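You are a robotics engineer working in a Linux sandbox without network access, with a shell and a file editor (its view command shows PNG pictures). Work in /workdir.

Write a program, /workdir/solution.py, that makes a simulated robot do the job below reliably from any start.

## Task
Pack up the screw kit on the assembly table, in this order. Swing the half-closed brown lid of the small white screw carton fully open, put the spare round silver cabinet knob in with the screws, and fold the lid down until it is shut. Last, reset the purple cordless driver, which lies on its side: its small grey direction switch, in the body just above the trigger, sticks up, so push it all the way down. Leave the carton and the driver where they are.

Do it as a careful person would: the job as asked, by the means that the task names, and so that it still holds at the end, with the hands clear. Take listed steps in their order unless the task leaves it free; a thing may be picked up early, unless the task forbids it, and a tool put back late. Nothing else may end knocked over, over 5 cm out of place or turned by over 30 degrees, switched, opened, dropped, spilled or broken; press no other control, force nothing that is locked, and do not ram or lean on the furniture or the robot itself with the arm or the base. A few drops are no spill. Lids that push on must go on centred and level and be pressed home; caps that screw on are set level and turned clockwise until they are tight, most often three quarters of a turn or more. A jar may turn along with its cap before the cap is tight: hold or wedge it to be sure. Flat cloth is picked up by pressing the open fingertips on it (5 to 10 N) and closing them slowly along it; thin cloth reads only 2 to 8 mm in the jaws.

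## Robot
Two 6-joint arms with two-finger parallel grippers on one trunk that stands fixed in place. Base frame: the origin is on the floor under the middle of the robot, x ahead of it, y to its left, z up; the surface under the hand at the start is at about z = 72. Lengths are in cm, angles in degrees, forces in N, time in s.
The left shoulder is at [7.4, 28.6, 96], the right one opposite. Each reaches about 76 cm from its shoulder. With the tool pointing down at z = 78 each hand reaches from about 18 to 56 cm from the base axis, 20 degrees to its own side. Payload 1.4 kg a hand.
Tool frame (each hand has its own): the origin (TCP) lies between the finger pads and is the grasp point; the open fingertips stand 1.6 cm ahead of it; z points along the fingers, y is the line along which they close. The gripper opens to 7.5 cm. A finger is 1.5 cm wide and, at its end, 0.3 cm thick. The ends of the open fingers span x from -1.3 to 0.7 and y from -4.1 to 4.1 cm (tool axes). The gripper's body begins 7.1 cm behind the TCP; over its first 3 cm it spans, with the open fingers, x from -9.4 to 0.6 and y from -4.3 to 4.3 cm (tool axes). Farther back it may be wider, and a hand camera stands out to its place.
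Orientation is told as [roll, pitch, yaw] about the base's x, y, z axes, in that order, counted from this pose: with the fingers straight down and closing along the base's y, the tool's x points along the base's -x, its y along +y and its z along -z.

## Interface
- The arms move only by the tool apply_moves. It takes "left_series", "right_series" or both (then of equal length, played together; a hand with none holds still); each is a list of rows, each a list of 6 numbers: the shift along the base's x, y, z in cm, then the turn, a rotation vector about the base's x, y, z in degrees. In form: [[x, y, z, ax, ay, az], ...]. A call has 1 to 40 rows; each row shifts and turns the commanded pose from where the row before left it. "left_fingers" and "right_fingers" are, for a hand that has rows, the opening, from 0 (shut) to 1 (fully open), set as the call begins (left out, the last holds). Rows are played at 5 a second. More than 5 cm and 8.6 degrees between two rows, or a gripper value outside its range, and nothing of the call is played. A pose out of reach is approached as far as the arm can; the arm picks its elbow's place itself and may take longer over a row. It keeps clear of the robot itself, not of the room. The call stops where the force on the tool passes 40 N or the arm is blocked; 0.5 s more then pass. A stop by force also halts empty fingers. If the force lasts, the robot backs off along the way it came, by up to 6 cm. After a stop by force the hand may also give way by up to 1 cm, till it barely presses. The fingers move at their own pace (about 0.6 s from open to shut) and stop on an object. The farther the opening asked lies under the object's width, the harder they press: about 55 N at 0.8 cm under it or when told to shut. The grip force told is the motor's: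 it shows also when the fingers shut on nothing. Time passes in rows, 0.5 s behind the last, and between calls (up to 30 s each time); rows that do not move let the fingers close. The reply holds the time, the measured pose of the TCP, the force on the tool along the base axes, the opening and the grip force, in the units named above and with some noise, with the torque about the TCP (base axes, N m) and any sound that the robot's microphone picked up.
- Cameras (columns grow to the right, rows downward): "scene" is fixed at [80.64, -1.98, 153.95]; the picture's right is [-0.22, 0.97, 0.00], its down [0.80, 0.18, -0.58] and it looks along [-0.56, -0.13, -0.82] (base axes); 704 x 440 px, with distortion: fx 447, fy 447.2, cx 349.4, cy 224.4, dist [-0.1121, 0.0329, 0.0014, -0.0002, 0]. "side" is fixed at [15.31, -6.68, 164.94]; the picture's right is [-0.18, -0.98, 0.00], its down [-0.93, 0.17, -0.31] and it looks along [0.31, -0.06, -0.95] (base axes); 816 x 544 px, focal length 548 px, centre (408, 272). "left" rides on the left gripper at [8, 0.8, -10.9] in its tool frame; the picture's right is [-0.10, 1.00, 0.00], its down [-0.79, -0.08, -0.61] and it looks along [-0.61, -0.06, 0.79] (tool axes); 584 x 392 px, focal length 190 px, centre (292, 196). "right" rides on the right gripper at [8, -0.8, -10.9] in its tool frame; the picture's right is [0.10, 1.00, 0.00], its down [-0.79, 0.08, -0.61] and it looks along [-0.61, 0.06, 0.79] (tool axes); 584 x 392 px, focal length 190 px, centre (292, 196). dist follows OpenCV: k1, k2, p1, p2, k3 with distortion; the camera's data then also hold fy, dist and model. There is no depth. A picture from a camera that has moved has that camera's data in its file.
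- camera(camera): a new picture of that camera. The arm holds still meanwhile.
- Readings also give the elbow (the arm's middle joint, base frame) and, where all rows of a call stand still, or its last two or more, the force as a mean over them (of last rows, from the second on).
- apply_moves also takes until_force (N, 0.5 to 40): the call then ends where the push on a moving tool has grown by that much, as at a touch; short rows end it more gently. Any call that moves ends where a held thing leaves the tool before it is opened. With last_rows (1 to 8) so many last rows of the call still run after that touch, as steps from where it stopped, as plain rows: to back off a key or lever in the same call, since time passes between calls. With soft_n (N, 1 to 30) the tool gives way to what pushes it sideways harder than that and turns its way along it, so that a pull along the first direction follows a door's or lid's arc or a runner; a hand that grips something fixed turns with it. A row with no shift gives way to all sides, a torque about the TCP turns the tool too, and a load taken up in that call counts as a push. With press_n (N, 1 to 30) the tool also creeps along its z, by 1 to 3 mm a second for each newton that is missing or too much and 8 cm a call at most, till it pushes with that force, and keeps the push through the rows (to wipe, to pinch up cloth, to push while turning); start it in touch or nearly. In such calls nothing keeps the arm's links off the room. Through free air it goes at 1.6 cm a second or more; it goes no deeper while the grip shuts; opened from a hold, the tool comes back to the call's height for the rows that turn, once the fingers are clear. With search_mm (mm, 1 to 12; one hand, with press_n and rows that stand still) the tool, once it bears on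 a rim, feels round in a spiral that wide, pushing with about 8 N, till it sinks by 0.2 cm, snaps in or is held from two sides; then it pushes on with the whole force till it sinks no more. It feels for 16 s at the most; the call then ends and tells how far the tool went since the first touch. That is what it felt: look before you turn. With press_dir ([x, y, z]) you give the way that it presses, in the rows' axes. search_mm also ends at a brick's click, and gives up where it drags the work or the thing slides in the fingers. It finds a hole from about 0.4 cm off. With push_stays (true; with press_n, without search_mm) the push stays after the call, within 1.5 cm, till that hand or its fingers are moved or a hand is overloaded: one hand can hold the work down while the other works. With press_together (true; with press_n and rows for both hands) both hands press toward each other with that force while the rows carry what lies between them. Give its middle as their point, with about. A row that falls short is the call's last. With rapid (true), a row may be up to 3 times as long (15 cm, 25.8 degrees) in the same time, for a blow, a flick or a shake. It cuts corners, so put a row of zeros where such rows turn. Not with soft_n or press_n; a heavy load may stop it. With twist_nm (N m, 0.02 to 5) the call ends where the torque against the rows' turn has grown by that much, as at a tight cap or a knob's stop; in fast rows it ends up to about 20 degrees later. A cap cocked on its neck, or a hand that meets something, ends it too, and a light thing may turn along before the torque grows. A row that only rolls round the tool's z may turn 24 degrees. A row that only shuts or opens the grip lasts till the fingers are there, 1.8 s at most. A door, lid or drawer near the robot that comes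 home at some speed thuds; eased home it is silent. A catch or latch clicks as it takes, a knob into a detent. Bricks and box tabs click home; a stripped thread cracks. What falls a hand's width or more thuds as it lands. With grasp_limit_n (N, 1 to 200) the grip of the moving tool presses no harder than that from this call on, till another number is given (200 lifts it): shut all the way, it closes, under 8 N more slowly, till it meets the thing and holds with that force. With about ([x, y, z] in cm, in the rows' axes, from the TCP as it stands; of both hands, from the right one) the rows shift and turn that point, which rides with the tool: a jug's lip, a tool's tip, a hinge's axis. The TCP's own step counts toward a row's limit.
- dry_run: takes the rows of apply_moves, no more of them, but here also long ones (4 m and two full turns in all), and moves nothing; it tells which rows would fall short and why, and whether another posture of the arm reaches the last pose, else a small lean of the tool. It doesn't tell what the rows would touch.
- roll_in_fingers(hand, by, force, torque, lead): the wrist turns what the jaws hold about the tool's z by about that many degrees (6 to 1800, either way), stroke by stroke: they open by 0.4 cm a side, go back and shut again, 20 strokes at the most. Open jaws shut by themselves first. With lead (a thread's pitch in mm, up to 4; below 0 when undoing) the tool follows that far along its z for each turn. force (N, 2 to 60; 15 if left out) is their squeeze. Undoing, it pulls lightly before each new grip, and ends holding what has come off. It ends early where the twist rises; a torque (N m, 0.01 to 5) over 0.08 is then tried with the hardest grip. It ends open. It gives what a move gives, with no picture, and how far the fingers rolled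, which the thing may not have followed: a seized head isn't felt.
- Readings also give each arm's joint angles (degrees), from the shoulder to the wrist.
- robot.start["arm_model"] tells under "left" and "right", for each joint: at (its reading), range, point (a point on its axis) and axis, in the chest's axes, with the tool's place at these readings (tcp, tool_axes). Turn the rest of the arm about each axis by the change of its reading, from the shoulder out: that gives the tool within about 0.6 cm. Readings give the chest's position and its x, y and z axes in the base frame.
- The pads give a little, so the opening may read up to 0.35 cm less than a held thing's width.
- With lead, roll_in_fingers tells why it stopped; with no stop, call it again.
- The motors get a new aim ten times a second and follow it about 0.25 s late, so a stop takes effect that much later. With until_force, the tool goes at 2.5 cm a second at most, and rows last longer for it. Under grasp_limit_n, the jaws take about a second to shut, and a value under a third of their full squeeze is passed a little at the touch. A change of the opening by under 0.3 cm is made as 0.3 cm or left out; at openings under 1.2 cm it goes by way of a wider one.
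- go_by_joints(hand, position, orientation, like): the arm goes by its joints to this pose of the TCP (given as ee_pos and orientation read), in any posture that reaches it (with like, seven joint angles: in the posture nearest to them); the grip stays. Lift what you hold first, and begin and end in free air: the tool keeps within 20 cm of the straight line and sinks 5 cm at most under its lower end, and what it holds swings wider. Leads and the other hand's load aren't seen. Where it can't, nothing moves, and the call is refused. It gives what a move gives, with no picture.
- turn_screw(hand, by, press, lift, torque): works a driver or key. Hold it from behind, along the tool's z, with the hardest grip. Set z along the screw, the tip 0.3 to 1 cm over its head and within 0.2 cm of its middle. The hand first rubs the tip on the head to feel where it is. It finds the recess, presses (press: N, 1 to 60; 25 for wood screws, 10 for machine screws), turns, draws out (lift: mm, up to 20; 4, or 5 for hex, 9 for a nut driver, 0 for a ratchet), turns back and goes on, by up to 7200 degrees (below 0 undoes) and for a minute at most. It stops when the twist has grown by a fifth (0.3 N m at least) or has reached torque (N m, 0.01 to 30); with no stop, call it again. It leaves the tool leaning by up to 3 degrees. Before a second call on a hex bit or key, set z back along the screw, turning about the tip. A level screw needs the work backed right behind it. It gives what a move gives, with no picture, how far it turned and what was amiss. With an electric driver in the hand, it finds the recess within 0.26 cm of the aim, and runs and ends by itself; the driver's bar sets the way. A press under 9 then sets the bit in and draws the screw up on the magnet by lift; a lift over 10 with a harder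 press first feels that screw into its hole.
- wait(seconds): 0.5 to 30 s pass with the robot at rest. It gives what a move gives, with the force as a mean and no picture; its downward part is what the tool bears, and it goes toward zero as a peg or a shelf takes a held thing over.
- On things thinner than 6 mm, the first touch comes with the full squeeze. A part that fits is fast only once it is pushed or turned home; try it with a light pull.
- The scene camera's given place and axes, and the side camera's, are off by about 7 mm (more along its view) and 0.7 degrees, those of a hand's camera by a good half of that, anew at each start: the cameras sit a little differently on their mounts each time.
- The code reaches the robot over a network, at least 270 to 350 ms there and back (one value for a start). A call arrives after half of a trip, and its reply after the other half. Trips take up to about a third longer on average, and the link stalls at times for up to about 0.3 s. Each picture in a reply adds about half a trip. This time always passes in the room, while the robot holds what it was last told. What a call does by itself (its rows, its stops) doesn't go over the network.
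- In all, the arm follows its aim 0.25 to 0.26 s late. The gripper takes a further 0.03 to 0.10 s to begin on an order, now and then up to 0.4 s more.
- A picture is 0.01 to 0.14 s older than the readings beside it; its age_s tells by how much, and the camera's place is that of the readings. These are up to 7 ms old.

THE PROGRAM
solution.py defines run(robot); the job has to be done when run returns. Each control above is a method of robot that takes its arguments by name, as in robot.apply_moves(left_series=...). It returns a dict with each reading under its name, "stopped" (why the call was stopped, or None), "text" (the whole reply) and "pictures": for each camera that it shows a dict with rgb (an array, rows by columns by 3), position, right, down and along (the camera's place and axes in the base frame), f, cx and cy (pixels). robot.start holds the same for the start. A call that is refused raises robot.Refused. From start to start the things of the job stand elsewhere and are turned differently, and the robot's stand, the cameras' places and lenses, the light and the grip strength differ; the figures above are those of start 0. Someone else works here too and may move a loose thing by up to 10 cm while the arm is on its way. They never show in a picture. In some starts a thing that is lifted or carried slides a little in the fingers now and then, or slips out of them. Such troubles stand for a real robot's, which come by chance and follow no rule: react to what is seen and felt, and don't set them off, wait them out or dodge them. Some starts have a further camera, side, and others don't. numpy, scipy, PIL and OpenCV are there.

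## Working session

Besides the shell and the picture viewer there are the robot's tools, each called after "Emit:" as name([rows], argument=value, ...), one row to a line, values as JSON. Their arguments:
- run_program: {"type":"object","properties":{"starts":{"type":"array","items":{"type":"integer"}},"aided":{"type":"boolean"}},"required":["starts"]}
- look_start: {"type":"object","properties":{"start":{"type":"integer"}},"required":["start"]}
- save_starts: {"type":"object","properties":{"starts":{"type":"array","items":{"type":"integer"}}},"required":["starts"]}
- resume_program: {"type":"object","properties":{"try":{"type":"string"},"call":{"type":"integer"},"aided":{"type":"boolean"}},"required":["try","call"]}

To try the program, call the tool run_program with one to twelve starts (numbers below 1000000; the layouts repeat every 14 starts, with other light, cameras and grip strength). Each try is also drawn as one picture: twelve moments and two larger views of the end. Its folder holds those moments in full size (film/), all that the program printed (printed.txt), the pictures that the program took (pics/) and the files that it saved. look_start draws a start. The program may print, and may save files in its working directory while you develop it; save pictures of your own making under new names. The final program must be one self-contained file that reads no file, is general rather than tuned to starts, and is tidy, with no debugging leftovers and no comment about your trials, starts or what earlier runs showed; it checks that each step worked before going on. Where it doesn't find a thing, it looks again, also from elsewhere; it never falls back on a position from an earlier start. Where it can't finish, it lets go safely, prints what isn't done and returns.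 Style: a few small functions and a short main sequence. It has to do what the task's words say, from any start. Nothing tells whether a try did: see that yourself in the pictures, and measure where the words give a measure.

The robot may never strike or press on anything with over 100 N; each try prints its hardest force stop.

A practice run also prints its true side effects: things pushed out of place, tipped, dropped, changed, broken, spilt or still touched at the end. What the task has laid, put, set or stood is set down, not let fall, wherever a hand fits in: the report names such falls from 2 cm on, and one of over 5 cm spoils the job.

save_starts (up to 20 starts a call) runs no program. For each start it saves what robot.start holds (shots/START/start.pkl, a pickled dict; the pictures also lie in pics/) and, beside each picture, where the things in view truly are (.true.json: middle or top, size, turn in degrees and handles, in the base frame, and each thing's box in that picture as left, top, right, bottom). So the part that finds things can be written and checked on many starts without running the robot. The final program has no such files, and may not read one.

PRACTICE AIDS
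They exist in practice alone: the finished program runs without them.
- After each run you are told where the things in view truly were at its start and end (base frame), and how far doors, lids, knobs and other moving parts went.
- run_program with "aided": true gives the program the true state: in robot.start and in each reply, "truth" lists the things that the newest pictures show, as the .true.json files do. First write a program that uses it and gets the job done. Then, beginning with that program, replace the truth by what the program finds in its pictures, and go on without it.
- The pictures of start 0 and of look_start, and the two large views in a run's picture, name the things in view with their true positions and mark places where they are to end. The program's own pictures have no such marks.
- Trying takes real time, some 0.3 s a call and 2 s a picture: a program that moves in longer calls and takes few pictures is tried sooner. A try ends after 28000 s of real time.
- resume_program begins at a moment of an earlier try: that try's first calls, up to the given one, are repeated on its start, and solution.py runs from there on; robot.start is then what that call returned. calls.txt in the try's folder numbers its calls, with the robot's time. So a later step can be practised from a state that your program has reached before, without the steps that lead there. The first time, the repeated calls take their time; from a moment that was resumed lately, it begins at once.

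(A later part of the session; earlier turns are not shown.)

```bash
cd /workdir && cat src/h_steps.py src/t_dbg.py
```

```text
# ---------------------------------------------------------------- the lid

def sweeping(bench, target):
    """The course on which the shut fingers get behind the lid and push it round to an angle."""
    carton = bench.carton.pose
    now, sign = carton[4], 1 if target == LID_OPEN else -1
    arc = np.linspace(now + 5 * sign, target, 2 + int(abs(target - now) / 15))
    way = [(12.5, now - 26 * sign), (9.7, now - 26 * sign), (8, now - 10 * sign)] + [(7.7, angle) for angle in arc]
    pushing = about(Z, carton[3]) @ X * -sign

    def course(arm):
        axes = arm.attitudes(carton[:3])
        merit = -(norm(axes[:, :2, 2] - 0.3 * pushing[:2]) / 0.4) ** 2 + np.minimum(axes[:, :, 0] @ pushing + 0.3, 0) * 3
        stages = []
        for at, (radius, angle) in enumerate(way):
            lid = now if at == 0 else np.clip(angle + 45 * sign, 0, LID_OPEN)
            stages.append(Stage(on_arc(carton, radius, angle) - lowest_corner(axes), axes,
                                balls(0, 0 if at == 0 else 2.5), bench.parts_with_lid(lid)))
        return merit, stages
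    return course


def sweep_lid(bench, target, depth=0.0):
    """Push the lid round to an angle, aiming some depth lower at the end. Returns its angle as seen."""
    what = "push the lid round"
    arm, poses = bench.plan(sweeping(bench, target), what)
    bench.inspect(arm, bench.carton, poses[0][1])
    arm, poses = bench.plan(sweeping(bench, target), what, arm)
    (first, axes), last = poses[0], poses[-1][0]
    bench.go(arm, (first - 2 * axes[:, 2], axes), 0)
    arm.settle(poses[0], 0.5)
    if arm.move(poses[1:-2] + [(last + 2 * Z, axes)], 1.2) and arm.move([(last + 0.8 * Z, axes)], 0.6):
        arm.move([(last - depth * Z, axes)], 0.4, rest=2)
    arm.withdraw(5 * Z - 1.5 * axes[:, 2])
    return bench.lid_angle(arm, target)


def pinching(bench):
    """The course on which the fingers take the open lid by its flap and swing it partly up."""
    carton = bench.carton.pose
    side, lean, along, end, lag = grid((0, 180), range(-50, 51, 5), (-3, 0, 3), (120, 128, 136, 144), (0, 6, 12)).T
    hinge = about(Z, carton[3]) @ Y

    def pose(share, back=0.0):
        angle = carton[4] + share * (end - carton[4])
        swing = about(hinge, 180 - angle + lag * (1 - 2 * share))
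        upright = about(Z, carton[3] + 90) @ about(Y, lean) @ about(Z, side) @ DOWN
        axes = swing @ upright
        lowest = (swing @ lowest_corner(upright)[..., None])[..., 0]
        return on_arc(carton, FLAP_RADIUS, angle - 4, along) - lowest - back * axes[:, :, 2], axes

    def course(arm):
        around = bench.parts(bench.carton) + stand(BOX, carton)
        stages = [Stage(*pose(0, 3.5), balls(3.5), bench.parts()), Stage(*pose(0), balls(3.5, 2.5), bench.parts())]
        stages += [Stage(*pose(share), balls(0), around) for share in (0.2, 0.4, 0.6, 0.8, 1)]
        merit = -(lean / 35) ** 2 - abs(along) / 10 - ((end - 120) / 16) ** 2 - (lag / 9) ** 2
        return merit, stages + [Stage(*pose(1, 3.5), balls(3), around)]
    return course


def raise_lid(bench):
    """Swing the open lid up far enough for a finger to get behind it."""
    what = "take the lid by its flap"
    arm, poses = bench.plan(pinching(bench), what)
    bench.inspect(arm, bench.carton, poses[0][1])
    arm, poses = bench.plan(pinching(bench), what, arm)
    bench.go(arm, poses[0], 3.5)
    arm.move([((poses[0][0] + poses[1][0]) / 2, poses[1][1])], 1)
    arm.settle(poses[1], 0.3, 2)
    arm.grip(0, 5)
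    arm.move(poses[2:-1], 1)
    arm.grip(3)
    arm.withdraw(poses[-1][0] - poses[-2][0] + Z)
    if bench.lid_angle(arm, 130) > LID_BEHIND:
        raise Trouble("the lid did not come up with the fingers")


def push_lid_home(bench, target):
    """Push the lid to one end of its travel, again and harder until it is there or goes no farther."""
    short = np.inf
    for depth in (0.7, 1.1, 1.5):
        before, short = short, abs(sweep_lid(bench, target, depth) - target)
        if short < 4 or before - 1.5 < short < 9:
            bench.carton.pose[4] = target
            return
    raise Trouble("the lid does not go all the way")


def open_lid(bench):
    """Open the lid, having first moved the knob from where the lid would put it out of reach."""
    if bench.knob.pose is None:
        bench.find(bench.knob)
    if knob_under_lid(bench):
        if bench.carton.pose[4] > LID_BEHIND:
            raise_lid(bench)
        if bench.carton.pose[4] > 80:
            sweep_lid(bench, 55)
        move_knob_aside(bench)
    push_lid_home(bench, LID_OPEN)


def shut_lid(bench):
    if bench.carton.pose[4] > LID_BEHIND:
        raise_lid(bench)
    push_lid_home(bench, 0)


# ---------------------------------------------------------------- the knob

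GRASP_GAP = 5.2
LID_BEHIND = 152


def grasping(knob, parts, like=None):
    """The course on which open fingers come down round the knob: its stem if upright, else its head."""
    lying = 45 < knob[4] < 135
    head, stem = knob_parts(knob)[0].corners.mean(0), about(Z, knob[3]) @ X * lying
    spot = np.r_[head[:2], knob[2] + (0.6 if lying else 1.55)]

    def course(arm):
        axes = arm.attitudes(spot)
        axes = axes[np.abs(axes[:, 2, 1]) < 0.4]
        tips = spot - axes @ [-0.35, 0, -1] * [1, 1, 0] - lowest_corner(axes) * Z
        hover = tips - 5 * axes[:, :, 2]
        eyes = hover + axes @ CAMERA
        merit = -(axes[:, 2, 1] / 0.16) ** 2 - slant(axes[:, :, 2]) / 30 - (slant(spot - eyes) / 40) ** 2
        merit += np.minimum(clearance(tips, axes, BODY, CLUTTER), 0) - 4 * (axes[:, :, 1] @ stem) ** 2
        for point in spot + grid((-1.5, 1.5), (-1.5, 1.5), [0]):
            merit -= hidden(point, eyes, parts)
        if like is not None:
            merit -= angle_between(axes, like) / 10
        hand, things = balls(GRASP_GAP), [part for part in parts if part.name != "table"]
        return merit, [Stage(hover, axes, hand, parts), Stage((hover + tips) / 2, axes, hand, parts),
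                       Stage(tips, axes, balls(GRASP_GAP, 2.5), parts), Stage(tips, axes, hand, things)]
    return course


def knob_under_lid(bench):
    """Whether the knob is much harder to take with the lid open than with it half shut."""
    ways = [plan(bench.arms, grasping(bench.knob.pose, bench.parts_with_lid(angle, bench.knob))) for angle in (LID_OPEN, 45)]
    lid_open, half_shut = [way[0] if way else -99 for way in ways]
    return lid_open < half_shut - 3.5


def check_hold(arm):
    if arm.gap < 0.6:
        raise Trouble("the knob is not in the fingers")


def pick_knob(bench):
    """Take the knob off the table. Returns the arm that holds it and the pose in which it took it."""
    knob, arm, like = bench.knob, None, None
    for _ in range(5):
        arm, poses = bench.plan(grasping(knob.pose, bench.parts(knob), like), "take the knob", arm)
        if not bench.hand_cameras[arm.name].learnt:
            bench.inspect(arm, bench.carton, poses[0][1])
        hover, axes = poses[0]
        if like is not None and angle_between(axes, like) < 8 and norm(hover - arm.pose[0]) < 1.8:
            break
        bench.go(arm, poses[0], GRASP_GAP)
        before, like = knob.pose, axes
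        if not bench.look(arm.name, knob):
            bench.find(knob)
        if norm(knob.pose[:2] - before[:2]) > 4 or norm(hover - arm.pose[0]) > 4:
            arm, like = None, None
    else:
        raise Trouble("the knob does not stay in its place")
    arm.settle(poses[1], 0.3, 3)
    arm.settle(poses[2], 0.25, 3)
    arm.grip(0)
    check_hold(arm)
    tip, axes = arm.taken_at = arm.pose
    arm.held = (middle_of(knob.parts) - tip) @ axes
    arm.move([(tip + 1.5 * Z, axes), (hover + Z, axes)], 1)
    check_hold(arm)
    return arm


def set_down(bench, arm, poses):
    """Carry the knob to the first pose, lower it through the others, let go and draw back."""
    bench.go(arm, poses[0])
    arm.settle(poses[0], 0.5, 2)
    for pose in poses[1:]:
        check_hold(arm)
        arm.move([pose], 0.8, rest=1)
    arm.settle(poses[-1], 0.5, 1)
    check_hold(arm)
    tip, axes = arm.pose
    arm.grip(max(arm.gap + 1, 3.6))
    bench.knob.pose = np.r_[(tip + axes @ arm.held)[:2], bench.knob.pose[2:]]
    arm.held = None
    arm.withdraw(poses[0][0] - poses[-1][0] + Z)


def laying(bench, view):
    """The course on which the held knob is set down, as it was taken, on bare table clear of the lid."""
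    spots = bench.knob.pose[:3] + grid(range(-16, 17, 2), range(-16, 17, 2), [0])
    around = lathe(Z, 0, (0, 2), (0, 4), (0, 6))
    bare = sample(view.colours["table"], view.project(spots[:, None] + around)).mean(1)
    parts = [part for part in bench.parts(bench.knob) + bench.parts_with_lid(LID_OPEN, bench.knob) if part.name != "table"]
    room = np.min([part.distance(spots + 6 * Z) for part in parts], axis=0)

    def course(arm):
        tip, axes = arm.taken_at
        swing = about(Z, arm.azimuth(spots) - arm.azimuth(tip))
        tips, axes = spots + swing @ (tip - bench.knob.pose[:3]), swing @ axes
        merit = 6 * bare + np.minimum(room, 7) / 2 - norm(spots - tip) / 10 - np.maximum(norm(spots - arm.base - TABLE * Z) - 55, 0) / 4
        hand = np.r_[balls(GRASP_GAP), [[*arm.held, 3]]]
        return merit, [Stage(tips - back * axes[:, :, 2] + 0.1 * Z, axes, hand, parts) for back in (5, 1.5, 0)]
    return course


def move_knob_aside(bench):
    bench.park()
    view = bench.view("scene")
    arm = pick_knob(bench)
    set_down(bench, arm, bench.plan(laying(bench, view), "set the knob aside", arm)[1])
    if not bench.look(arm.name, bench.knob):
        bench.find(bench.knob)


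def placing(bench):
    """The course on which the held knob goes straight down into the carton."""
    carton = bench.carton.pose
    walls = [part for part in bench.parts(bench.knob) if part.name not in ("floor", "table")]

    def course(arm):
        axes, hand = arm.attitudes(carton[:3]), np.r_[balls(4), [[*arm.held, 1.8]]]
        local = (hand[:, :3] - arm.held) @ np.swapaxes(axes, -1, -2) @ about(Z, carton[3]) + 2.6 * Z
        radii = np.where(local[..., 2] - hand[:, 3] < 8, hand[:, 3], -99)[..., None]
        middle = ((local + radii).max(1) + (local - radii).min(1)) / 2 * [1, 1, 0]
        tips = on_thing(carton, 2.6 * Z - middle) - axes @ arm.held
        merit = -slant(axes[:, :, 2]) / 30 - angle_between(axes, arm.pose[1]) / 90
        return merit, [Stage(tips + up * Z, axes, hand, walls) for up in (9.5, 5, 1.5, 0)]
    return course


def knob_packed(bench):
    """Whether a look into the carton, with one hand or the other, shows the knob."""
    def steep(eyes):
        return -slant(middle_of(bench.carton.parts[:5]) - eyes) / 3
    for arm in sorted(bench.arms, key=lambda arm: norm(arm.pose[0] - bench.carton.pose[:3])):
        if plan([arm], viewing(middle_of(bench.carton.parts), 15, bench.parts())):
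            radius = bench.carton.contents(bench.inspect(arm, bench.carton, telling=steep).view)[1]
            print("   contents", radius)
            if radius > 0.95:
                return True
    return False


def pack_knob(bench):
    if bench.knob.pose is None and knob_packed(bench):
        return
    if bench.knob.pose is None:
        bench.find(bench.knob)
    if bench.carton.pose[4] < LID_BEHIND or knob_under_lid(bench):
        open_lid(bench)
    arm, what = pick_knob(bench), "reach into the carton"
    bench.go(arm, bench.plan(placing(bench), what, arm)[1][0])
    check_hold(arm)
    if not bench.look(arm.name, bench.carton):
        bench.inspect(arm, bench.carton)
    set_down(bench, arm, bench.plan(placing(bench), what, arm)[1])
    bench.knob.pose = None
    if not knob_packed(bench):
        raise Trouble("the knob is not to be seen in the carton")


# ---------------------------------------------------------------- the switch

# Where on the switch each press aims, and how hard it bears.
PRESSES = [((0, 0), 11), ((-0.25, -0.25), 16), ((0.25, 0.1), 16), ((0, -0.5), 22), ((-0.3, 0.3), 22), ((0, 0), 30)]


def pressing(bench, aim, like=None):
    """The course on which the shut fingers come down on the switch, their straight side to the motor."""
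    driver, parts = bench.driver.pose, bench.parts()
    spot, to_motor = on_thing(driver, SWITCH_FLUSH + [*aim, 0]), about(Z, driver[3]) @ Y
    beside = [part for part in parts if part.name not in ("switch", "neck", "handle")]

    def course(arm):
        axes = arm.attitudes(spot)
        real = bench.hand_cameras[arm.name].twist @ axes
        dip, bank = -real[:, 2, 0], -real[:, 2, 1]
        tips = spot - 0.75 * real[:, :, 0] - np.clip(bank, -0.2, 0.2)[:, None] * real[:, :, 1]
        merit = 10 * (real[:, :, 0] @ to_motor - 1) - ((dip - 0.12) / 0.1) ** 2 - (bank / 0.25) ** 2
        if like is not None:
            merit -= angle_between(axes, like) / 10
        return merit, [Stage(tips + 5 * Z, axes, balls(OPENING), parts),
                       Stage(tips + 2 * Z, axes, balls(0, 4), beside), Stage(tips, axes, balls(0, 6), beside)]
    return course


def switch_height(bench, arm):
    """Hover over the switch and see how far it sticks up."""
    for _ in range(3):
        hover = bench.plan(pressing(bench, (0, 0)), "press the switch", arm)[1][0]
        bench.go(arm, hover, OPENING)
        before, sighting = bench.driver.pose, bench.look(arm.name, bench.driver)
        if not sighting:
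            bench.inspect(arm, bench.driver)
        elif norm(sighting.pose[:2] - before[:2]) < 2:
            return bench.driver.switch_height(sighting.view)
    raise Trouble("the switch cannot be made out")


def reset_switch(bench):
    arm, poses = bench.plan(pressing(bench, (0, 0)), "press the switch")
    bench.inspect(arm, bench.driver, poses[0][1])
    switch_height(bench, arm)
    for aim, force in PRESSES:
        flush = bench.plan(pressing(bench, aim, arm.pose[1]), "press the switch", arm)[1][-1]
        arm.grip(0)
        arm.bear_down(flush, force)
        print("   pressed", (arm.pose[0] - flush[0]) @ about(Z, bench.driver.pose[3]), arm.read("ft_force").round(0))
        arm.withdraw(4 * Z)
        if switch_height(bench, arm) < 0.05:
            return
    raise Trouble("the switch does not go all the way down")


# ---------------------------------------------------------------- the job

def let_go(bench):
    """Put back whatever a hand holds, and take both hands out of the way."""
    for arm in bench.arms:
        if arm.pose[0][2] < TABLE + 11:
            arm.move([(arm.pose[0] + min(TABLE + 11 - arm.pose[0][2], 6) * Z, arm.pose[1])])
        if arm.loaded and arm.gap > 0.6:
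            tip, axes = arm.taken_at
            set_down(bench, arm, [(tip - back * axes[:, 2], axes) for back in (5, 1.5, 0)])
        elif arm.loaded:
            arm.held = bench.knob.pose = None
    bench.park()


def survey(bench):
    bench.find(*bench.things)
    bench.carton.lid_known = True


def attempt(bench, step, tries=4):
    """Do a step; after a trouble let go, look at the table anew and begin it again."""
    for number in range(tries):
        try:
            if number:
                let_go(bench)
                bench.carton.lid_known = False
                bench.find(bench.carton, bench.driver)
                bench.lid_angle(bench.nearest(bench.carton), bench.carton.pose[4])
            step(bench)
            return True
        except (Trouble, bench.robot.Refused) as trouble:
            print(f"Trouble: {trouble}.")
    return False


def run(robot):
    bench = Bench(robot)
    to_do = {"find the things": survey, "open the lid": open_lid,
             "put the knob in": pack_knob, "shut the lid": shut_lid, "reset the switch": reset_switch}
    for name, step in list(to_do.items()):
        if not attempt(bench, step):
            break
        del to_do[name]
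    attempt(bench, let_go, 1)
    print("Not done: " + ", ".join(to_do) + "." if to_do else "All done.")


import pickle, time, traceback
np.set_printoptions(precision=2, suppress=True, linewidth=160)
LOG = []
TRUTH = {}


def _truth(reply):
    T = {t['name']: t for t in reply.get('truth', [])}
    TRUTH.clear()
    if 'open screw carton' in T:
        c = T['open screw carton']
        TRUTH['carton'] = np.array([*c['centre'][:2], 72, c['yaw'] + 180, T.get('carton lid', {}).get('now', np.nan)])
    if 'cabinet knob' in T:
        c = T['cabinet knob']
        TRUTH['knob'] = np.array([*c['centre'][:2], c['foot_top_z'][0], 0, c['tilt']])
    if 'cordless driver direction switch' in T:
        c = T['cordless driver direction switch']
        TRUTH['driver'] = np.array([*c['centre'][:2], 72, -18, c['now']])


class _Robot:
    def __init__(self, robot):
        self._r = robot

    def __getattr__(self, name):
        return getattr(self._r, name)

    def camera(self, camera):
        r = self._r.camera(camera=camera)
        e = dict(r)
        e['tag'] = _STEP[-1]
        b = _BENCH[0]
        for arm in b.arms:
            if arm.name == camera:
                e['pose'], e['gap'], e['loaded'] = arm.pose, arm.gap, arm.loaded
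                e['twist'], e['wobble'] = b.hand_cameras[camera].twist, 2. if b.hand_cameras[camera].learnt else 3.
        e['known'] = {t.name: None if t.pose is None else t.pose.copy() for t in b.things}
        e['lid_known'] = b.carton.lid_known
        LOG.append(e)
        _truth(r)
        return r


_STEP, _BENCH = ['find'], []
_init, _look, _play, _route = Bench.__init__, Bench.look, Arm.play, Arm.route


def _new_init(self, robot):
    _BENCH.append(self)
    _init(self, robot)


def _new_look(self, name, thing, view=None):
    s = _look(self, name, thing, view)
    txt = f"  #{len(LOG)} {name[:5]} {thing.name} "
    if s:
        d = s.pose - TRUTH.get(thing.name, np.full(5, np.nan))
        d[3] = (d[3] + 180) % 360 - 180
        txt += f"{s.pose.round(1)} c{s.colour:.2f} e{s.edges:.2f}" + (f" err {d.round(1)}" if thing.name in TRUTH else "")
    else:
        txt += f"NOT SEEN {np.array(getattr(thing, 'last', []))}"
    print(txt)
    return s


def _new_play(self, poses, gap=None, rest=0, **options):
    ok = _play(self, poses, gap, rest, **options)
    r = self.reading
    if not ok or 'short' in r['text']:
        print('  STOP', self.name, r['stopped'], '|', [l for l in r['text'].split('\n') if 'short' in l][:1])
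    if _VERBOSE:
        print('    play', self.name[0], len(poses), 'err', (self.pose[0] - poses[-1][0]) if poses else '', 'gap', self.gap, 'F', self.read('ft_force').round(0))
    return ok


def _new_route(self, *a):
    r = _route(self, *a)
    if self.route_score < -1:
        print('  ROUTE', self.route_score)
    return r


def _wrap(f):
    def g(*a, **k):
        _STEP.append(f.__name__)
        print(f.__name__, max(a.reading['t'] for a in _BENCH[0].arms))
        try:
            r = f(*a, **k)
            if f.__name__ == 'switch_height':
                print('   height', r, _BENCH[0].driver.scores, 'true', TRUTH.get('driver', [None] * 5)[4])
            return r
        finally:
            _STEP.pop()
    return g


_VERBOSE = False
Bench.__init__, Bench.look, Arm.play, Arm.route = _new_init, _new_look, _new_play, _new_route
for _n in ('sweep_lid', 'raise_lid', 'pick_knob', 'pack_knob', 'reset_switch', 'move_knob_aside', 'knob_packed', 'set_down', 'let_go', 'switch_height'):
    if _n in globals():
        globals()[_n] = _wrap(globals()[_n])
_run = run


def run(robot):
    try:
        _run(_Robot(robot))
    except Trouble as e:
        print('TROUBLE', e)
    finally:
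        pickle.dump([dict(robot.start)] + LOG, open('log.pkl', 'wb'))
```

```bash
cd /workdir && cat src/d_see.py src/e_eyes.py src/f_things.py
```

```text
# ---------------------------------------------------------------- pictures

# Bounds on lightness, warmth and purpleness: logarithms, counted from the table's own colour.
COLOURS = {"table": [(-1.3, 0.35), (-0.1, 0.1), (-0.06, 0.07)],
           "brown": [(-1.2, 0.2), (0.1, 0.4), (-0.07, 0.07)],
           "white": [(-1.2, 9), (-9, -0.1), (-0.04, 0.13)],
           "steel": [(-1.4, 9), (-9, -0.08), (-0.04, 0.13)],
           "purple": [(-9, 9), (-0.7, -0.05), (0.15, 0.6)],
           "dark": [(-9, -0.5), (-9, 9), (-9, 9)]}
SOFTNESS = np.array([0.2, 0.06, 0.03])
WORK_AREA = grid(range(35, 76, 2), range(-30, 31, 2), [TABLE])


def sample(image, pixels):
    """An image's values at pixels given in an array of shape (rows, columns, 2)."""
    return cv2.remap(image, pixels.astype(np.float32), None, cv2.INTER_LINEAR)


class View:
    """One picture with its camera. Errors of the camera's pose are turns about the pivot."""

    def __init__(self, picture):
        self.eye = np.array(picture["position"], float)
        self.axes = Rotation.from_matrix(np.transpose([picture[key] for key in ("right", "down", "along")])).as_matrix()
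        self.focal = np.array([picture["f"], picture.get("fy", picture["f"])], float)
        self.centre = np.array([picture["cx"], picture["cy"]]) - 0.5
        self.distortion = picture.get("dist", np.zeros(5))
        self.pivot, self.wobble = self.eye, 0.7
        self.rgb = picture["rgb"]
        red, green, blue = np.log(self.rgb.astype(np.float32) + 8).transpose(2, 0, 1)
        self.shades = np.dstack([(red + green + blue) / 3, red - blue, (red + blue) / 2 - green])
        self.free = np.ones(self.rgb.shape[:2], np.float32)

    def project(self, points):
        local = (points - self.eye) @ self.axes
        x, y = np.moveaxis(local[..., :2] / np.maximum(local[..., 2:], 0.1), -1, 0)
        k1, k2, p1, p2, k3 = self.distortion
        square = np.minimum(x * x + y * y, 2)
        gain = 1 + square * (k1 + square * (k2 + square * k3)) + 2 * (p1 * y + p2 * x)
        return np.stack([x * gain + p2 * square, y * gain + p1 * square], -1) * self.focal + self.centre

    def turned(self, spin):
        view, rotation = copy.copy(self), turn(spin)
        view.axes, view.eye = rotation @ self.axes, self.pivot + rotation @ (self.eye - self.pivot)
        return view

    def shows(self, pixels):
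        return sample(self.free, pixels[None])[0] > 0.99

    def table_colour(self):
        """The commonest warm colour where the work area is."""
        pixels = self.project(WORK_AREA)
        shades = sample(self.shades, pixels[None])[0][self.shows(pixels)]
        shades = shades[shades[:, 0] > np.median(shades[:, 0]) - 0.3]
        return np.median(shades[shades[:, 1] > np.percentile(shades[:, 1], 75) - 0.12], axis=0)

    def sort_colours(self, table):
        """For each colour, a map from -1 (surely not) to 1 (surely), with 0 where the view is blocked."""
        shades = cv2.GaussianBlur(self.shades, (0, 0), 0.8) - table
        self.colours = {}
        for name, bounds in COLOURS.items():
            low, high = np.transpose(bounds)
            margin = (np.minimum(shades - low, high - shades) / SOFTNESS).min(-1)
            self.colours[name] = (np.clip(margin, -1, 1) * self.free).astype(np.float32)


def patches(view, parts, cells=26):
    """Points that cover the parts as the view sees them, and a rim round them, with their colours."""
    corners = np.concatenate([part.corners for part in parts])
    middle = middle_of(parts)
    across = np.linalg.svd([middle - view.eye])[2][1:]
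    reach = 1.15 * np.abs((corners - middle) @ across.T).max() + 0.5
    rays = middle - view.eye + grid(*[np.linspace(-reach, reach, cells)] * 2) @ across
    depths = np.array([part.entry(view.eye, rays) for part in parts])
    hit = np.isfinite(depths.min(0))
    kept = ndimage.binary_dilation(hit.reshape(cells, cells), iterations=2).ravel()
    points = view.eye + rays * np.where(hit, depths.min(0), 1)[:, None]
    colours = np.where(hit, np.array([part.colour for part in parts])[depths.argmin(0)], "table")
    return points[kept], colours[kept]


def colour_scores(view, parts, shifts):
    """How well the picture's colours agree with the parts, from -1 to 1, for each shift of them."""
    points, colours = patches(view, parts)
    pixels = view.project(points + shifts[:, None])
    return sum(sample(view.colours[name], pixels[:, colours == name]).sum(1) for name in set(colours)) / len(points)


def best_match(view, shape, poses, reach, count=7, lifts=(0,)):
    """The best by colour of some poses, each shifted about on the table, as (score, pose)."""
    shifts = grid(*[np.linspace(-reach, reach, count)] * 2, lifts)
    scores = np.array([colour_scores(view, shape(pose), shifts) for pose in poses]) - 0.06 * np.abs(shifts[:, 2])
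    which, shift = np.unravel_index(scores.argmax(), scores.shape)
    return scores.max(), poses[which] + np.r_[shifts[shift], 0, 0]


def blobs(view, colour, height, size, count):
    """The clearest spots of one colour and about one size at some height."""
    places = grid(np.arange(20, 90, 0.5), np.arange(-50, 50, 0.5), [height]).reshape(140, 200, 3)
    plan = np.maximum(sample(view.colours[colour], view.project(places)), 0)
    response = ndimage.gaussian_filter(plan, size / 2) - 0.8 * ndimage.gaussian_filter(plan, size * 1.2)
    peaks = (response == ndimage.maximum_filter(response, int(2 * size))) & (response > 0.1)
    return places[peaks][np.argsort(-response[peaks])[:count]]


def outline(view, parts, spacing=4):
    """Points on the parts' visible outlines, each as two corners and a share of the way between."""
    corners = np.concatenate([part.corners for part in parts])
    pixels, offset, found = view.project(corners), 0, []
    for part in parts:
        ring = offset + cv2.convexHull(np.float32(pixels[offset:offset + len(part.corners)]), returnPoints=False)[:, 0]
        offset += len(part.corners)
        lengths = np.r_[0, np.cumsum(norm(pixels[np.roll(ring, -1)] - pixels[ring]))]
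        places = np.interp(np.arange(spacing / 2, min(lengths[-1], 2000), spacing), lengths, np.arange(len(lengths)))
        found += [(ring[int(at)], ring[(int(at) + 1) % len(ring)], at % 1) for at in places]
    first, second, share = np.reshape(found, (-1, 3)).T
    first, second = first.astype(int), second.astype(int)
    rays = corners[first] + share[:, None] * (corners[second] - corners[first]) - view.eye
    blocked = np.min([part.entry(view.eye, rays) for part in parts], axis=0) < 1 - 0.4 / norm(rays)
    seen = ~blocked & view.shows(view.project(rays + view.eye))
    return first[seen], second[seen], share[seen, None]


def edge_offsets(view, pixels, normals, reach):
    """For each pixel, how far along its normal the likeliest edge lies, and how clear it is."""
    along = np.arange(-reach - 1, reach + 1.1, 0.25)
    line = pixels[:, None] + along[:, None] * normals[:, None]
    beside = (normals[:, ::-1] * [1, -1])[:, None]
    profile = sum(sample(view.shades, line + step * beside) for step in (-1.5, 0, 1.5)) / 3
    slope = 4 * norm(ndimage.gaussian_filter1d(profile, 3, axis=1, order=1) * [1, 1.5, 2])
    peaks = (slope == ndimage.maximum_filter1d(slope, 3, axis=1)) & (np.abs(along) <= reach)
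    strength = np.clip((slope - 0.01) / 0.05, 0, 1) * peaks
    best = (strength * np.exp(-0.7 * (along / reach) ** 2)).argmax(1)
    return along[best], strength[np.arange(len(best)), best]


def fit_edges(view, shape, pose, spread, reaches=(7, 5, 4, 3, 2, 2)):
    """Fit a thing's outlines to the picture's edges, letting the camera turn a little as well.

    Returns the pose, the turned view and the share of the outlines that found an edge.
    """
    spread = np.r_[spread, [view.wobble] * 3]
    change = np.eye(8)[2] * (pose[2] - TABLE) / spread
    pose = np.r_[pose[:2], TABLE, pose[3:]]
    for reach in reaches:
        first, second, share = outline(view.turned(change[5:] * spread[5:]), shape(pose + (change * spread)[:5]))
        if len(share) < 12:
            return pose, view, 0.0

        def pixels(change, ahead=0.0):
            corners = np.concatenate([part.corners for part in shape(pose + (change * spread)[:5])])
            points = corners[first] + (share + ahead) * (corners[second] - corners[first])
            return view.turned(change[5:] * spread[5:]).project(points)

        here = pixels(change)
        normals = (pixels(change, 0.01) - here)[:, ::-1] * [1, -1]
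        normals /= norm(normals)[:, None] + 1e-12
        offsets, strength = edge_offsets(view, here, normals, reach)
        slopes = np.array([((pixels(change + 0.01 * unit) - here) * normals).sum(1) * 100 for unit in np.eye(8)]).T
        step = np.zeros(8)
        for _ in range(5):
            weights = strength / (1 + (3 * (offsets - slopes @ step) / reach) ** 2) / 1.5 ** 2
            step = np.linalg.solve(slopes.T * weights @ slopes + np.eye(8), slopes.T * weights @ offsets - change)
        change += step
    support = np.mean(np.minimum(2 * strength, 1) * (np.abs(offsets - slopes @ step) < 1))
    return pose + (change * spread)[:5], view.turned(change[5:] * spread[5:]), support


class HandCamera:
    """The camera on a hand, with what has been learnt of how it really sits and points."""

    def __init__(self, arm):
        self.arm, self.brightest, self.shift = arm, 0, np.zeros(3)
        self.twist, self.learnt = np.eye(3), False

    def calibrate(self, view, tip, axes):
        """Find the open fingertips, dark against the brightest that has been seen behind them."""
        self.brightest = np.maximum(self.brightest, view.shades[..., 0])
        apexes = tip + grid([0.7], (-3.9, 3.9), [0]) @ axes.T
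        seen = []
        for column, row in view.project(apexes).astype(int):
            window = self.brightest[row - 20:row + 25, column - 20:column + 21]
            finger, ground = np.percentile(window, [3, 70])
            spots = ndimage.label(window < np.log((np.exp(finger) + np.exp(ground)) / 2))[0]
            rows, columns = np.nonzero(spots == np.argmax(np.bincount(spots[-1], weights=spots[-1] > 0)))
            if ground - finger < 0.7 or rows.min() == 0:
                return
            seen.append([column - 20 + columns[rows <= rows.min() + 1].mean(), row - 20 + rows.min() - 0.5])
        fit = least_squares(lambda shift: np.r_[(view.project(apexes - axes @ shift) - seen).ravel(), shift / 0.4],
                            np.zeros(3))
        if fit.cost < 15:
            self.shift = fit.x

    def correct(self, view):
        """Set a fresh view's camera right, and blank out the fingers in it."""
        (tip, axes), gap = self.arm.pose, self.arm.gap
        if gap > OPENING - 0.2:
            self.calibrate(view, tip, axes)
        view.eye = view.eye + axes @ self.shift
        for finger in np.split(balls(gap)[:2 * len(FINGER)], 2):
            rim = finger[:, None, :3] + (finger[:, None, 3:] + 0.35) * np.r_[np.eye(3), -np.eye(3)]
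            pixels = view.project(tip + rim.reshape(-1, 3) @ axes.T)
            cv2.fillConvexPoly(view.free, cv2.convexHull(pixels.astype(np.int32)), 0)
        view.free[int(view.project(tip + axes @ [0.7, 0, -5.5])[1]):] = 0
        if self.arm.loaded:
            cv2.circle(view.free, view.project(tip + axes @ LOAD[0, :3]).astype(int).tolist(), int(view.focal[0] / 6), 0, -1)
        view.pivot, view.wobble = tip, 2.0 if self.learnt else 3.0
        return view.turned(Rotation.from_matrix(self.twist).as_rotvec(degrees=True))

    def learn(self, view, fitted):
        self.twist, self.learnt = fitted.axes @ view.axes.T @ self.twist, True


# ---------------------------------------------------------------- things

Sighting = namedtuple("Sighting", "pose view colour edges")


class Thing:
    """A thing on the table, with its pose as last seen.

    It is searched for by its mark, a part of a telling colour and size, in all of its stances.
    """

    name = mark = size = stances = None
    state_spread, reaches, least_colour, least_edges = 0.001, (7, 5, 4, 3, 2, 2), 0.4, 0.55

    def __init__(self):
        self.pose = None

    @property
    def parts(self):
        return [] if self.pose is None else self.shape(self.pose)

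    def variants(self, pose):
        return [pose]

    def telling(self, eyes):
        """The merit of each place of a camera for making out the thing's state."""
        return 0.0

    def guesses(self, view):
        """Poses that put the mark on a spot of its colour, the likeliest first."""
        poses = np.c_[np.tile([0, 0, TABLE], (len(self.stances), 1)), self.stances]
        marks = [next(part for part in self.shape(pose) if part.name == self.mark) for pose in poses]
        middles = np.array([part.corners.mean(0) for part in marks])
        found = []
        for spot in blobs(view, marks[0].colour, middles[0, 2], self.size, 6):
            on_ray = spot + (view.eye - spot) * (middles - spot)[:, 2:] / (view.eye - spot)[2]
            placed = poses + np.pad(on_ray - middles, [(0, 0), (0, 2)])
            found.append(best_match(view, self.shape, placed, 0.35 * self.size))
        return [pose for _, pose in sorted(found, key=lambda match: -match[0])[:3]]

    def refine(self, view, pose, reach):
        """Shift and turn a pose until its colours agree best with the picture."""
        pose = best_match(view, self.shape, [pose], reach, 21, (-1.2, -0.6, 0, 0.6, 1.2))[1]
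        for scale in (1, 0.4):
            pose = best_match(view, self.shape, self.variants(pose), 0.1 * self.size * scale, 3)[1]
            turned = pose + scale * grid([0], [0], [0], (0, -5, 5, -10, 10), [0])
            pose = best_match(view, self.shape, turned, 0.15 * self.size * scale)[1]
        return pose

    def fit(self, view, pose, others):
        """Fit a pose to the edges; None if the picture does not bear it out, or other parts hide it."""
        pose, view, edges = fit_edges(view, self.shape, pose, [2, 2, 0.6, 5, self.state_spread], self.reaches)
        parts = self.shape(pose)
        shown = view.shows(view.project(patches(view, parts)[0])).mean()
        colour = colour_scores(view, parts, np.zeros((1, 3)))[0] / max(shown, 0.4)
        self.last = (shown, colour, edges)
        if shown < 0.3 or colour < self.least_colour or edges < self.least_edges:
            return None
        return None if hidden(middle_of(parts), view.eye[None], others)[0] else Sighting(pose, view, colour, edges)

    def sight(self, view, others):
        """Find the thing where it was last seen, or else anywhere in the view."""
        def best(poses):
            sightings = [self.fit(view, pose, others) for pose in poses]
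            return max(filter(None, sightings), default=None,
                       key=lambda one: one.colour + one.edges + 0.08 * (one is sightings[0]))

        sighting = self.pose is not None and best([self.pose, self.refine(view, self.pose, 3.0)])
        sighting = sighting or best(self.refine(view, pose, 0.3 * self.size) for pose in self.guesses(view))
        if sighting:
            self.pose = sighting.pose
        return sighting


class Carton(Thing):
    """The lid stays as it is left, so its angle is read from a picture only while lid_known is off."""

    name, mark, size, lid_known = "carton", "lid", 9, False
    shape = staticmethod(carton_parts)

    @property
    def state_spread(self):
        return 0.001 if self.lid_known else 5

    @property
    def stances(self):
        return grid(range(0, 360, 15), [45 if self.pose is None else self.pose[4]])

    def variants(self, pose):
        return [pose] if self.lid_known else [np.r_[pose[:4], angle] for angle in range(0, 171, 5)]

    def telling(self, eyes):
        edge, further = on_arc(self.pose, FLAP_RADIUS, self.pose[4] + np.array([0, 1]))
        return 8 * norm(np.cross(edge - eyes, further - edge)) / norm(edge - eyes) / norm(further - edge)

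    def contents(self, view):
        """The middle and the radius of the widest grey patch that the view shows on the brown floor."""
        places = on_thing(self.pose, grid(np.arange(-4.6, 4.7, 0.2), np.arange(-5.6, 5.7, 0.2), [0.3])).reshape(47, 57, 3)
        pixels = view.project(places)
        walls = moved(self.parts[:4] + self.parts[5:], np.eye(3), 0 * Z)
        covered = np.min([part.entry(view.eye, places - view.eye) for part in walls], axis=0) < 1
        shown = ~ndimage.binary_dilation(covered, iterations=2) & (sample(view.free, pixels) > 0.99)
        warmth = sample(cv2.GaussianBlur(view.shades[..., 1], (0, 0), 0.8), pixels)
        if shown.mean() < 0.3:
            return None, 0.0
        grey = shown & (warmth < np.percentile(warmth[shown], 85) - 0.3)
        radii = 0.2 * ndimage.distance_transform_edt(np.pad(grey, 1))[1:-1, 1:-1]
        self.dbg = (warmth, shown, grey)
        return places.reshape(-1, 3)[radii.argmax()], radii.max()


class Knob(Thing):
    name, mark, size, reaches = "knob", "head", 3, (4, 3, 2, 2)
    least_colour, least_edges = 0.55, 0.4
    shape = staticmethod(knob_parts)
    stances = np.r_[[(0, 0), (0, 180)], grid(range(0, 360, 30), [107])]

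    def variants(self, pose):
        return [np.r_[pose[:3], stance] for stance in self.stances]


class Driver(Thing):
    name, mark, size = "driver", "motor", 7
    shape = staticmethod(driver_parts)
    stances = grid(range(0, 360, 15), [SWITCH_TRAVEL])

    def switch_height(self, view):
        """How far the switch sticks up, told by how much of its dark side shows under its grey top."""
        foot, heights, scores = on_thing(self.pose, SWITCH_FLUSH), np.arange(0, 0.75, 0.1), []
        across = np.linalg.svd([foot - view.eye])[2][1:]
        for height in heights:
            plane = foot + height / 2 * Z + grid(*[np.linspace(-1, 1, 51)] * 2).reshape(51, 51, 2) @ across
            side, top = (Part("switch", None, lathe(Z, foot, (low, 0.44), (height + 0.01, 0.44))) for low in (0, height))
            side, top = (np.isfinite(part.entry(view.eye, plane - view.eye)) for part in (side, top))
            model = cv2.GaussianBlur(np.float32(0.8 * top - side), (0, 0), 1.8)[8:-8, 8:-8]
            picture = sample(view.shades[..., 0], view.project(plane))
            scores.append(cv2.matchTemplate(picture, model, cv2.TM_CCOEFF_NORMED).max())
        self.scores = np.array(scores)
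        return heights[np.argmax(scores)]
```

```bash
cd /workdir && cat src/g_bench.py
```

```text
# ---------------------------------------------------------------- the bench

# One pose of a way of working, for many ways at once, with the balls that have to clear the parts.
Stage = namedtuple("Stage", "tip axes hand parts")
HEADROOM = [Part("headroom", None, grid((20, 150), (-150, 150), (0, TABLE + 18)))]
CLUTTER = [Part("clutter", None, grid((20, 150), (-150, 150), (0, TABLE + 4.5)))]
SURVEY_POINTS = grid((50, 62, 40), (-12, 12), [TABLE + 2])


def shortfall(value, wanted, least):
    """A penalty that grows as a margin falls short, and rules out what has less than the least."""
    return np.where(value < least, np.inf, 4 * np.maximum(1 - value / wanted, 0) ** 2)


def plan(arms, course):
    """The best way through a course as (score, arm, poses), or None.

    course(arm) gives the merits of many ways and their stages.
    """
    best = None
    for arm in arms:
        merit, stages = course(arm)
        axes = np.array([stage.axes for stage in stages])
        tips = np.array([np.broadcast_to(stage.tip, (len(merit), 3)) for stage in stages])
        scores = merit - shortfall(arm.slack(tips, axes).min(0), 8, 1.5)
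        for batch in np.array_split(np.argsort(-scores), len(scores) // 100 + 1):
            if scores[batch[0]] <= (best[0] if best else -np.inf):
                break
            room = np.min([clearance(tips[at, batch], axes[at, batch], stage.hand, stage.parts)
                           for at, stage in enumerate(stages)], axis=0)
            totals = scores[batch] - shortfall(room, 1.5, 0.1)
            if totals.max() > (best[0] if best else -np.inf):
                way = batch[totals.argmax()]
                best = totals.max(), arm, list(zip(tips[:, way], axes[:, way]))
    return best


def viewing(point, distance, parts, like=None, telling=lambda eyes: 0.0):
    """The course of a single pose from which the hand's camera sees a point well."""
    def course(arm):
        axes = arm.attitudes(point)
        tips = point - distance * axes[:, :, 2]
        eyes = tips + axes @ CAMERA
        merit = telling(eyes) - ((slant(point - eyes) - 33) / 12) ** 2 - slant(axes[:, :, 2]) / 30
        merit -= angle_between(axes, arm.pose[1] if like is None else like) / 40
        return merit, [Stage(tips, axes, balls(OPENING) + [0, 0, 0, 1.5], parts)]
    return course


class Bench:
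    """The robot and what it knows of the table."""

    def __init__(self, robot):
        self.robot = robot
        self.arms = [Arm(robot, "left"), Arm(robot, "right")]
        self.hand_cameras = {arm.name: HandCamera(arm) for arm in self.arms}
        self.carton, self.knob, self.driver = self.things = Carton(), Knob(), Driver()
        self.table_colours = {name: self.prepare(name, picture).table_colour()
                              for name, picture in robot.start["pictures"].items()}

    def parts(self, *without):
        return FURNITURE + [part for thing in self.things if thing not in without for part in thing.parts]

    def parts_with_lid(self, angle, *without):
        return self.parts(self.carton, *without) + carton_parts(np.r_[self.carton.pose[:4], angle])

    def prepare(self, name, picture):
        view = View(picture)
        return self.hand_cameras[name].correct(view) if name in self.hand_cameras else view

    def view(self, name):
        view = self.prepare(name, self.robot.camera(camera=name)["pictures"][name])
        view.sort_colours(self.table_colours[name])
        return view

    def look(self, name, thing, view=None):
        """Look for a thing through a camera. Big things also show how a hand is really turned."""
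        view = view or self.view(name)
        sighting = thing.sight(view, self.parts(thing) if thing is self.knob else FURNITURE)
        if sighting and thing is not self.knob and name in self.hand_cameras:
            self.hand_cameras[name].learn(view, sighting.view)
        return sighting

    def plan(self, course, what, arm=None):
        way = plan([arm] if arm else self.arms, course)
        if way is None:
            raise Trouble(f"no hand can {what}")
        return way[1:]

    def park(self, *arms):
        for arm in arms or self.arms:
            arm.park(self.parts())

    def go(self, arm, pose, gap=None):
        self.park(*[other for other in self.arms if other is not arm])
        arm.travel(pose, self.parts(self.knob) if arm.loaded else self.parts(), gap)

    def viewpoints(self):
        """The names of the cameras, each when it has a view of the table: the fixed ones first."""
        self.park()
        yield from (name for name in self.table_colours if name not in self.hand_cameras)
        for far_side, point in product((False, True), SURVEY_POINTS):
            arm = self.arms[(point[1] < 0) != far_side]
            way = None if arm.loaded else plan([arm], viewing(point, 24, self.parts() + HEADROOM))
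            if way:
                self.go(arm, way[2][0], OPENING)
                yield arm.name

    def find(self, *things):
        """Search the table for things, from one place after another."""
        missing = list(things)
        for name in self.viewpoints():
            view = self.view(name)
            for thing in (self.carton, self.driver, self.knob):
                sighting = (thing in missing or self.knob in missing) and self.look(name, thing, view)
                if sighting and name in self.hand_cameras:
                    view = sighting.view
                if sighting and thing in missing:
                    missing.remove(thing)
            if not missing:
                return
        raise Trouble(f"the {missing[0].name} is nowhere to be seen")

    def inspect(self, arm, thing, like=None, telling=lambda eyes: 0.0):
        """See a thing from close by with a hand, held like the given axes if it can be."""
        for distance in (15, 20, 17):
            course = viewing(middle_of(thing.parts), distance, self.parts(self.knob) if arm.loaded else self.parts(), like, telling)
            self.go(arm, self.plan(course, f"see the {thing.name}", arm)[1][0], None if arm.loaded else OPENING)
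            before, sighting = thing.pose, self.look(arm.name, thing)
            if sighting and norm(thing.pose[:2] - before[:2]) < 5:
                return sighting
            if not sighting:
                self.find(thing)
        raise Trouble(f"the {thing.name} cannot be made out from close by")

    def lid_angle(self, arm, expected):
        """See how far the lid is open, from where its angle shows best."""
        self.carton.pose[4], self.carton.lid_known = expected, False
        self.inspect(arm, self.carton, telling=self.carton.telling)
        self.carton.pose[4], self.carton.lid_known = np.clip(self.carton.pose[4], 0, LID_OPEN), True
        return self.carton.pose[4]

    def nearest(self, thing):
        return min(self.arms, key=lambda arm: norm(arm.base - thing.pose[:3]))
```

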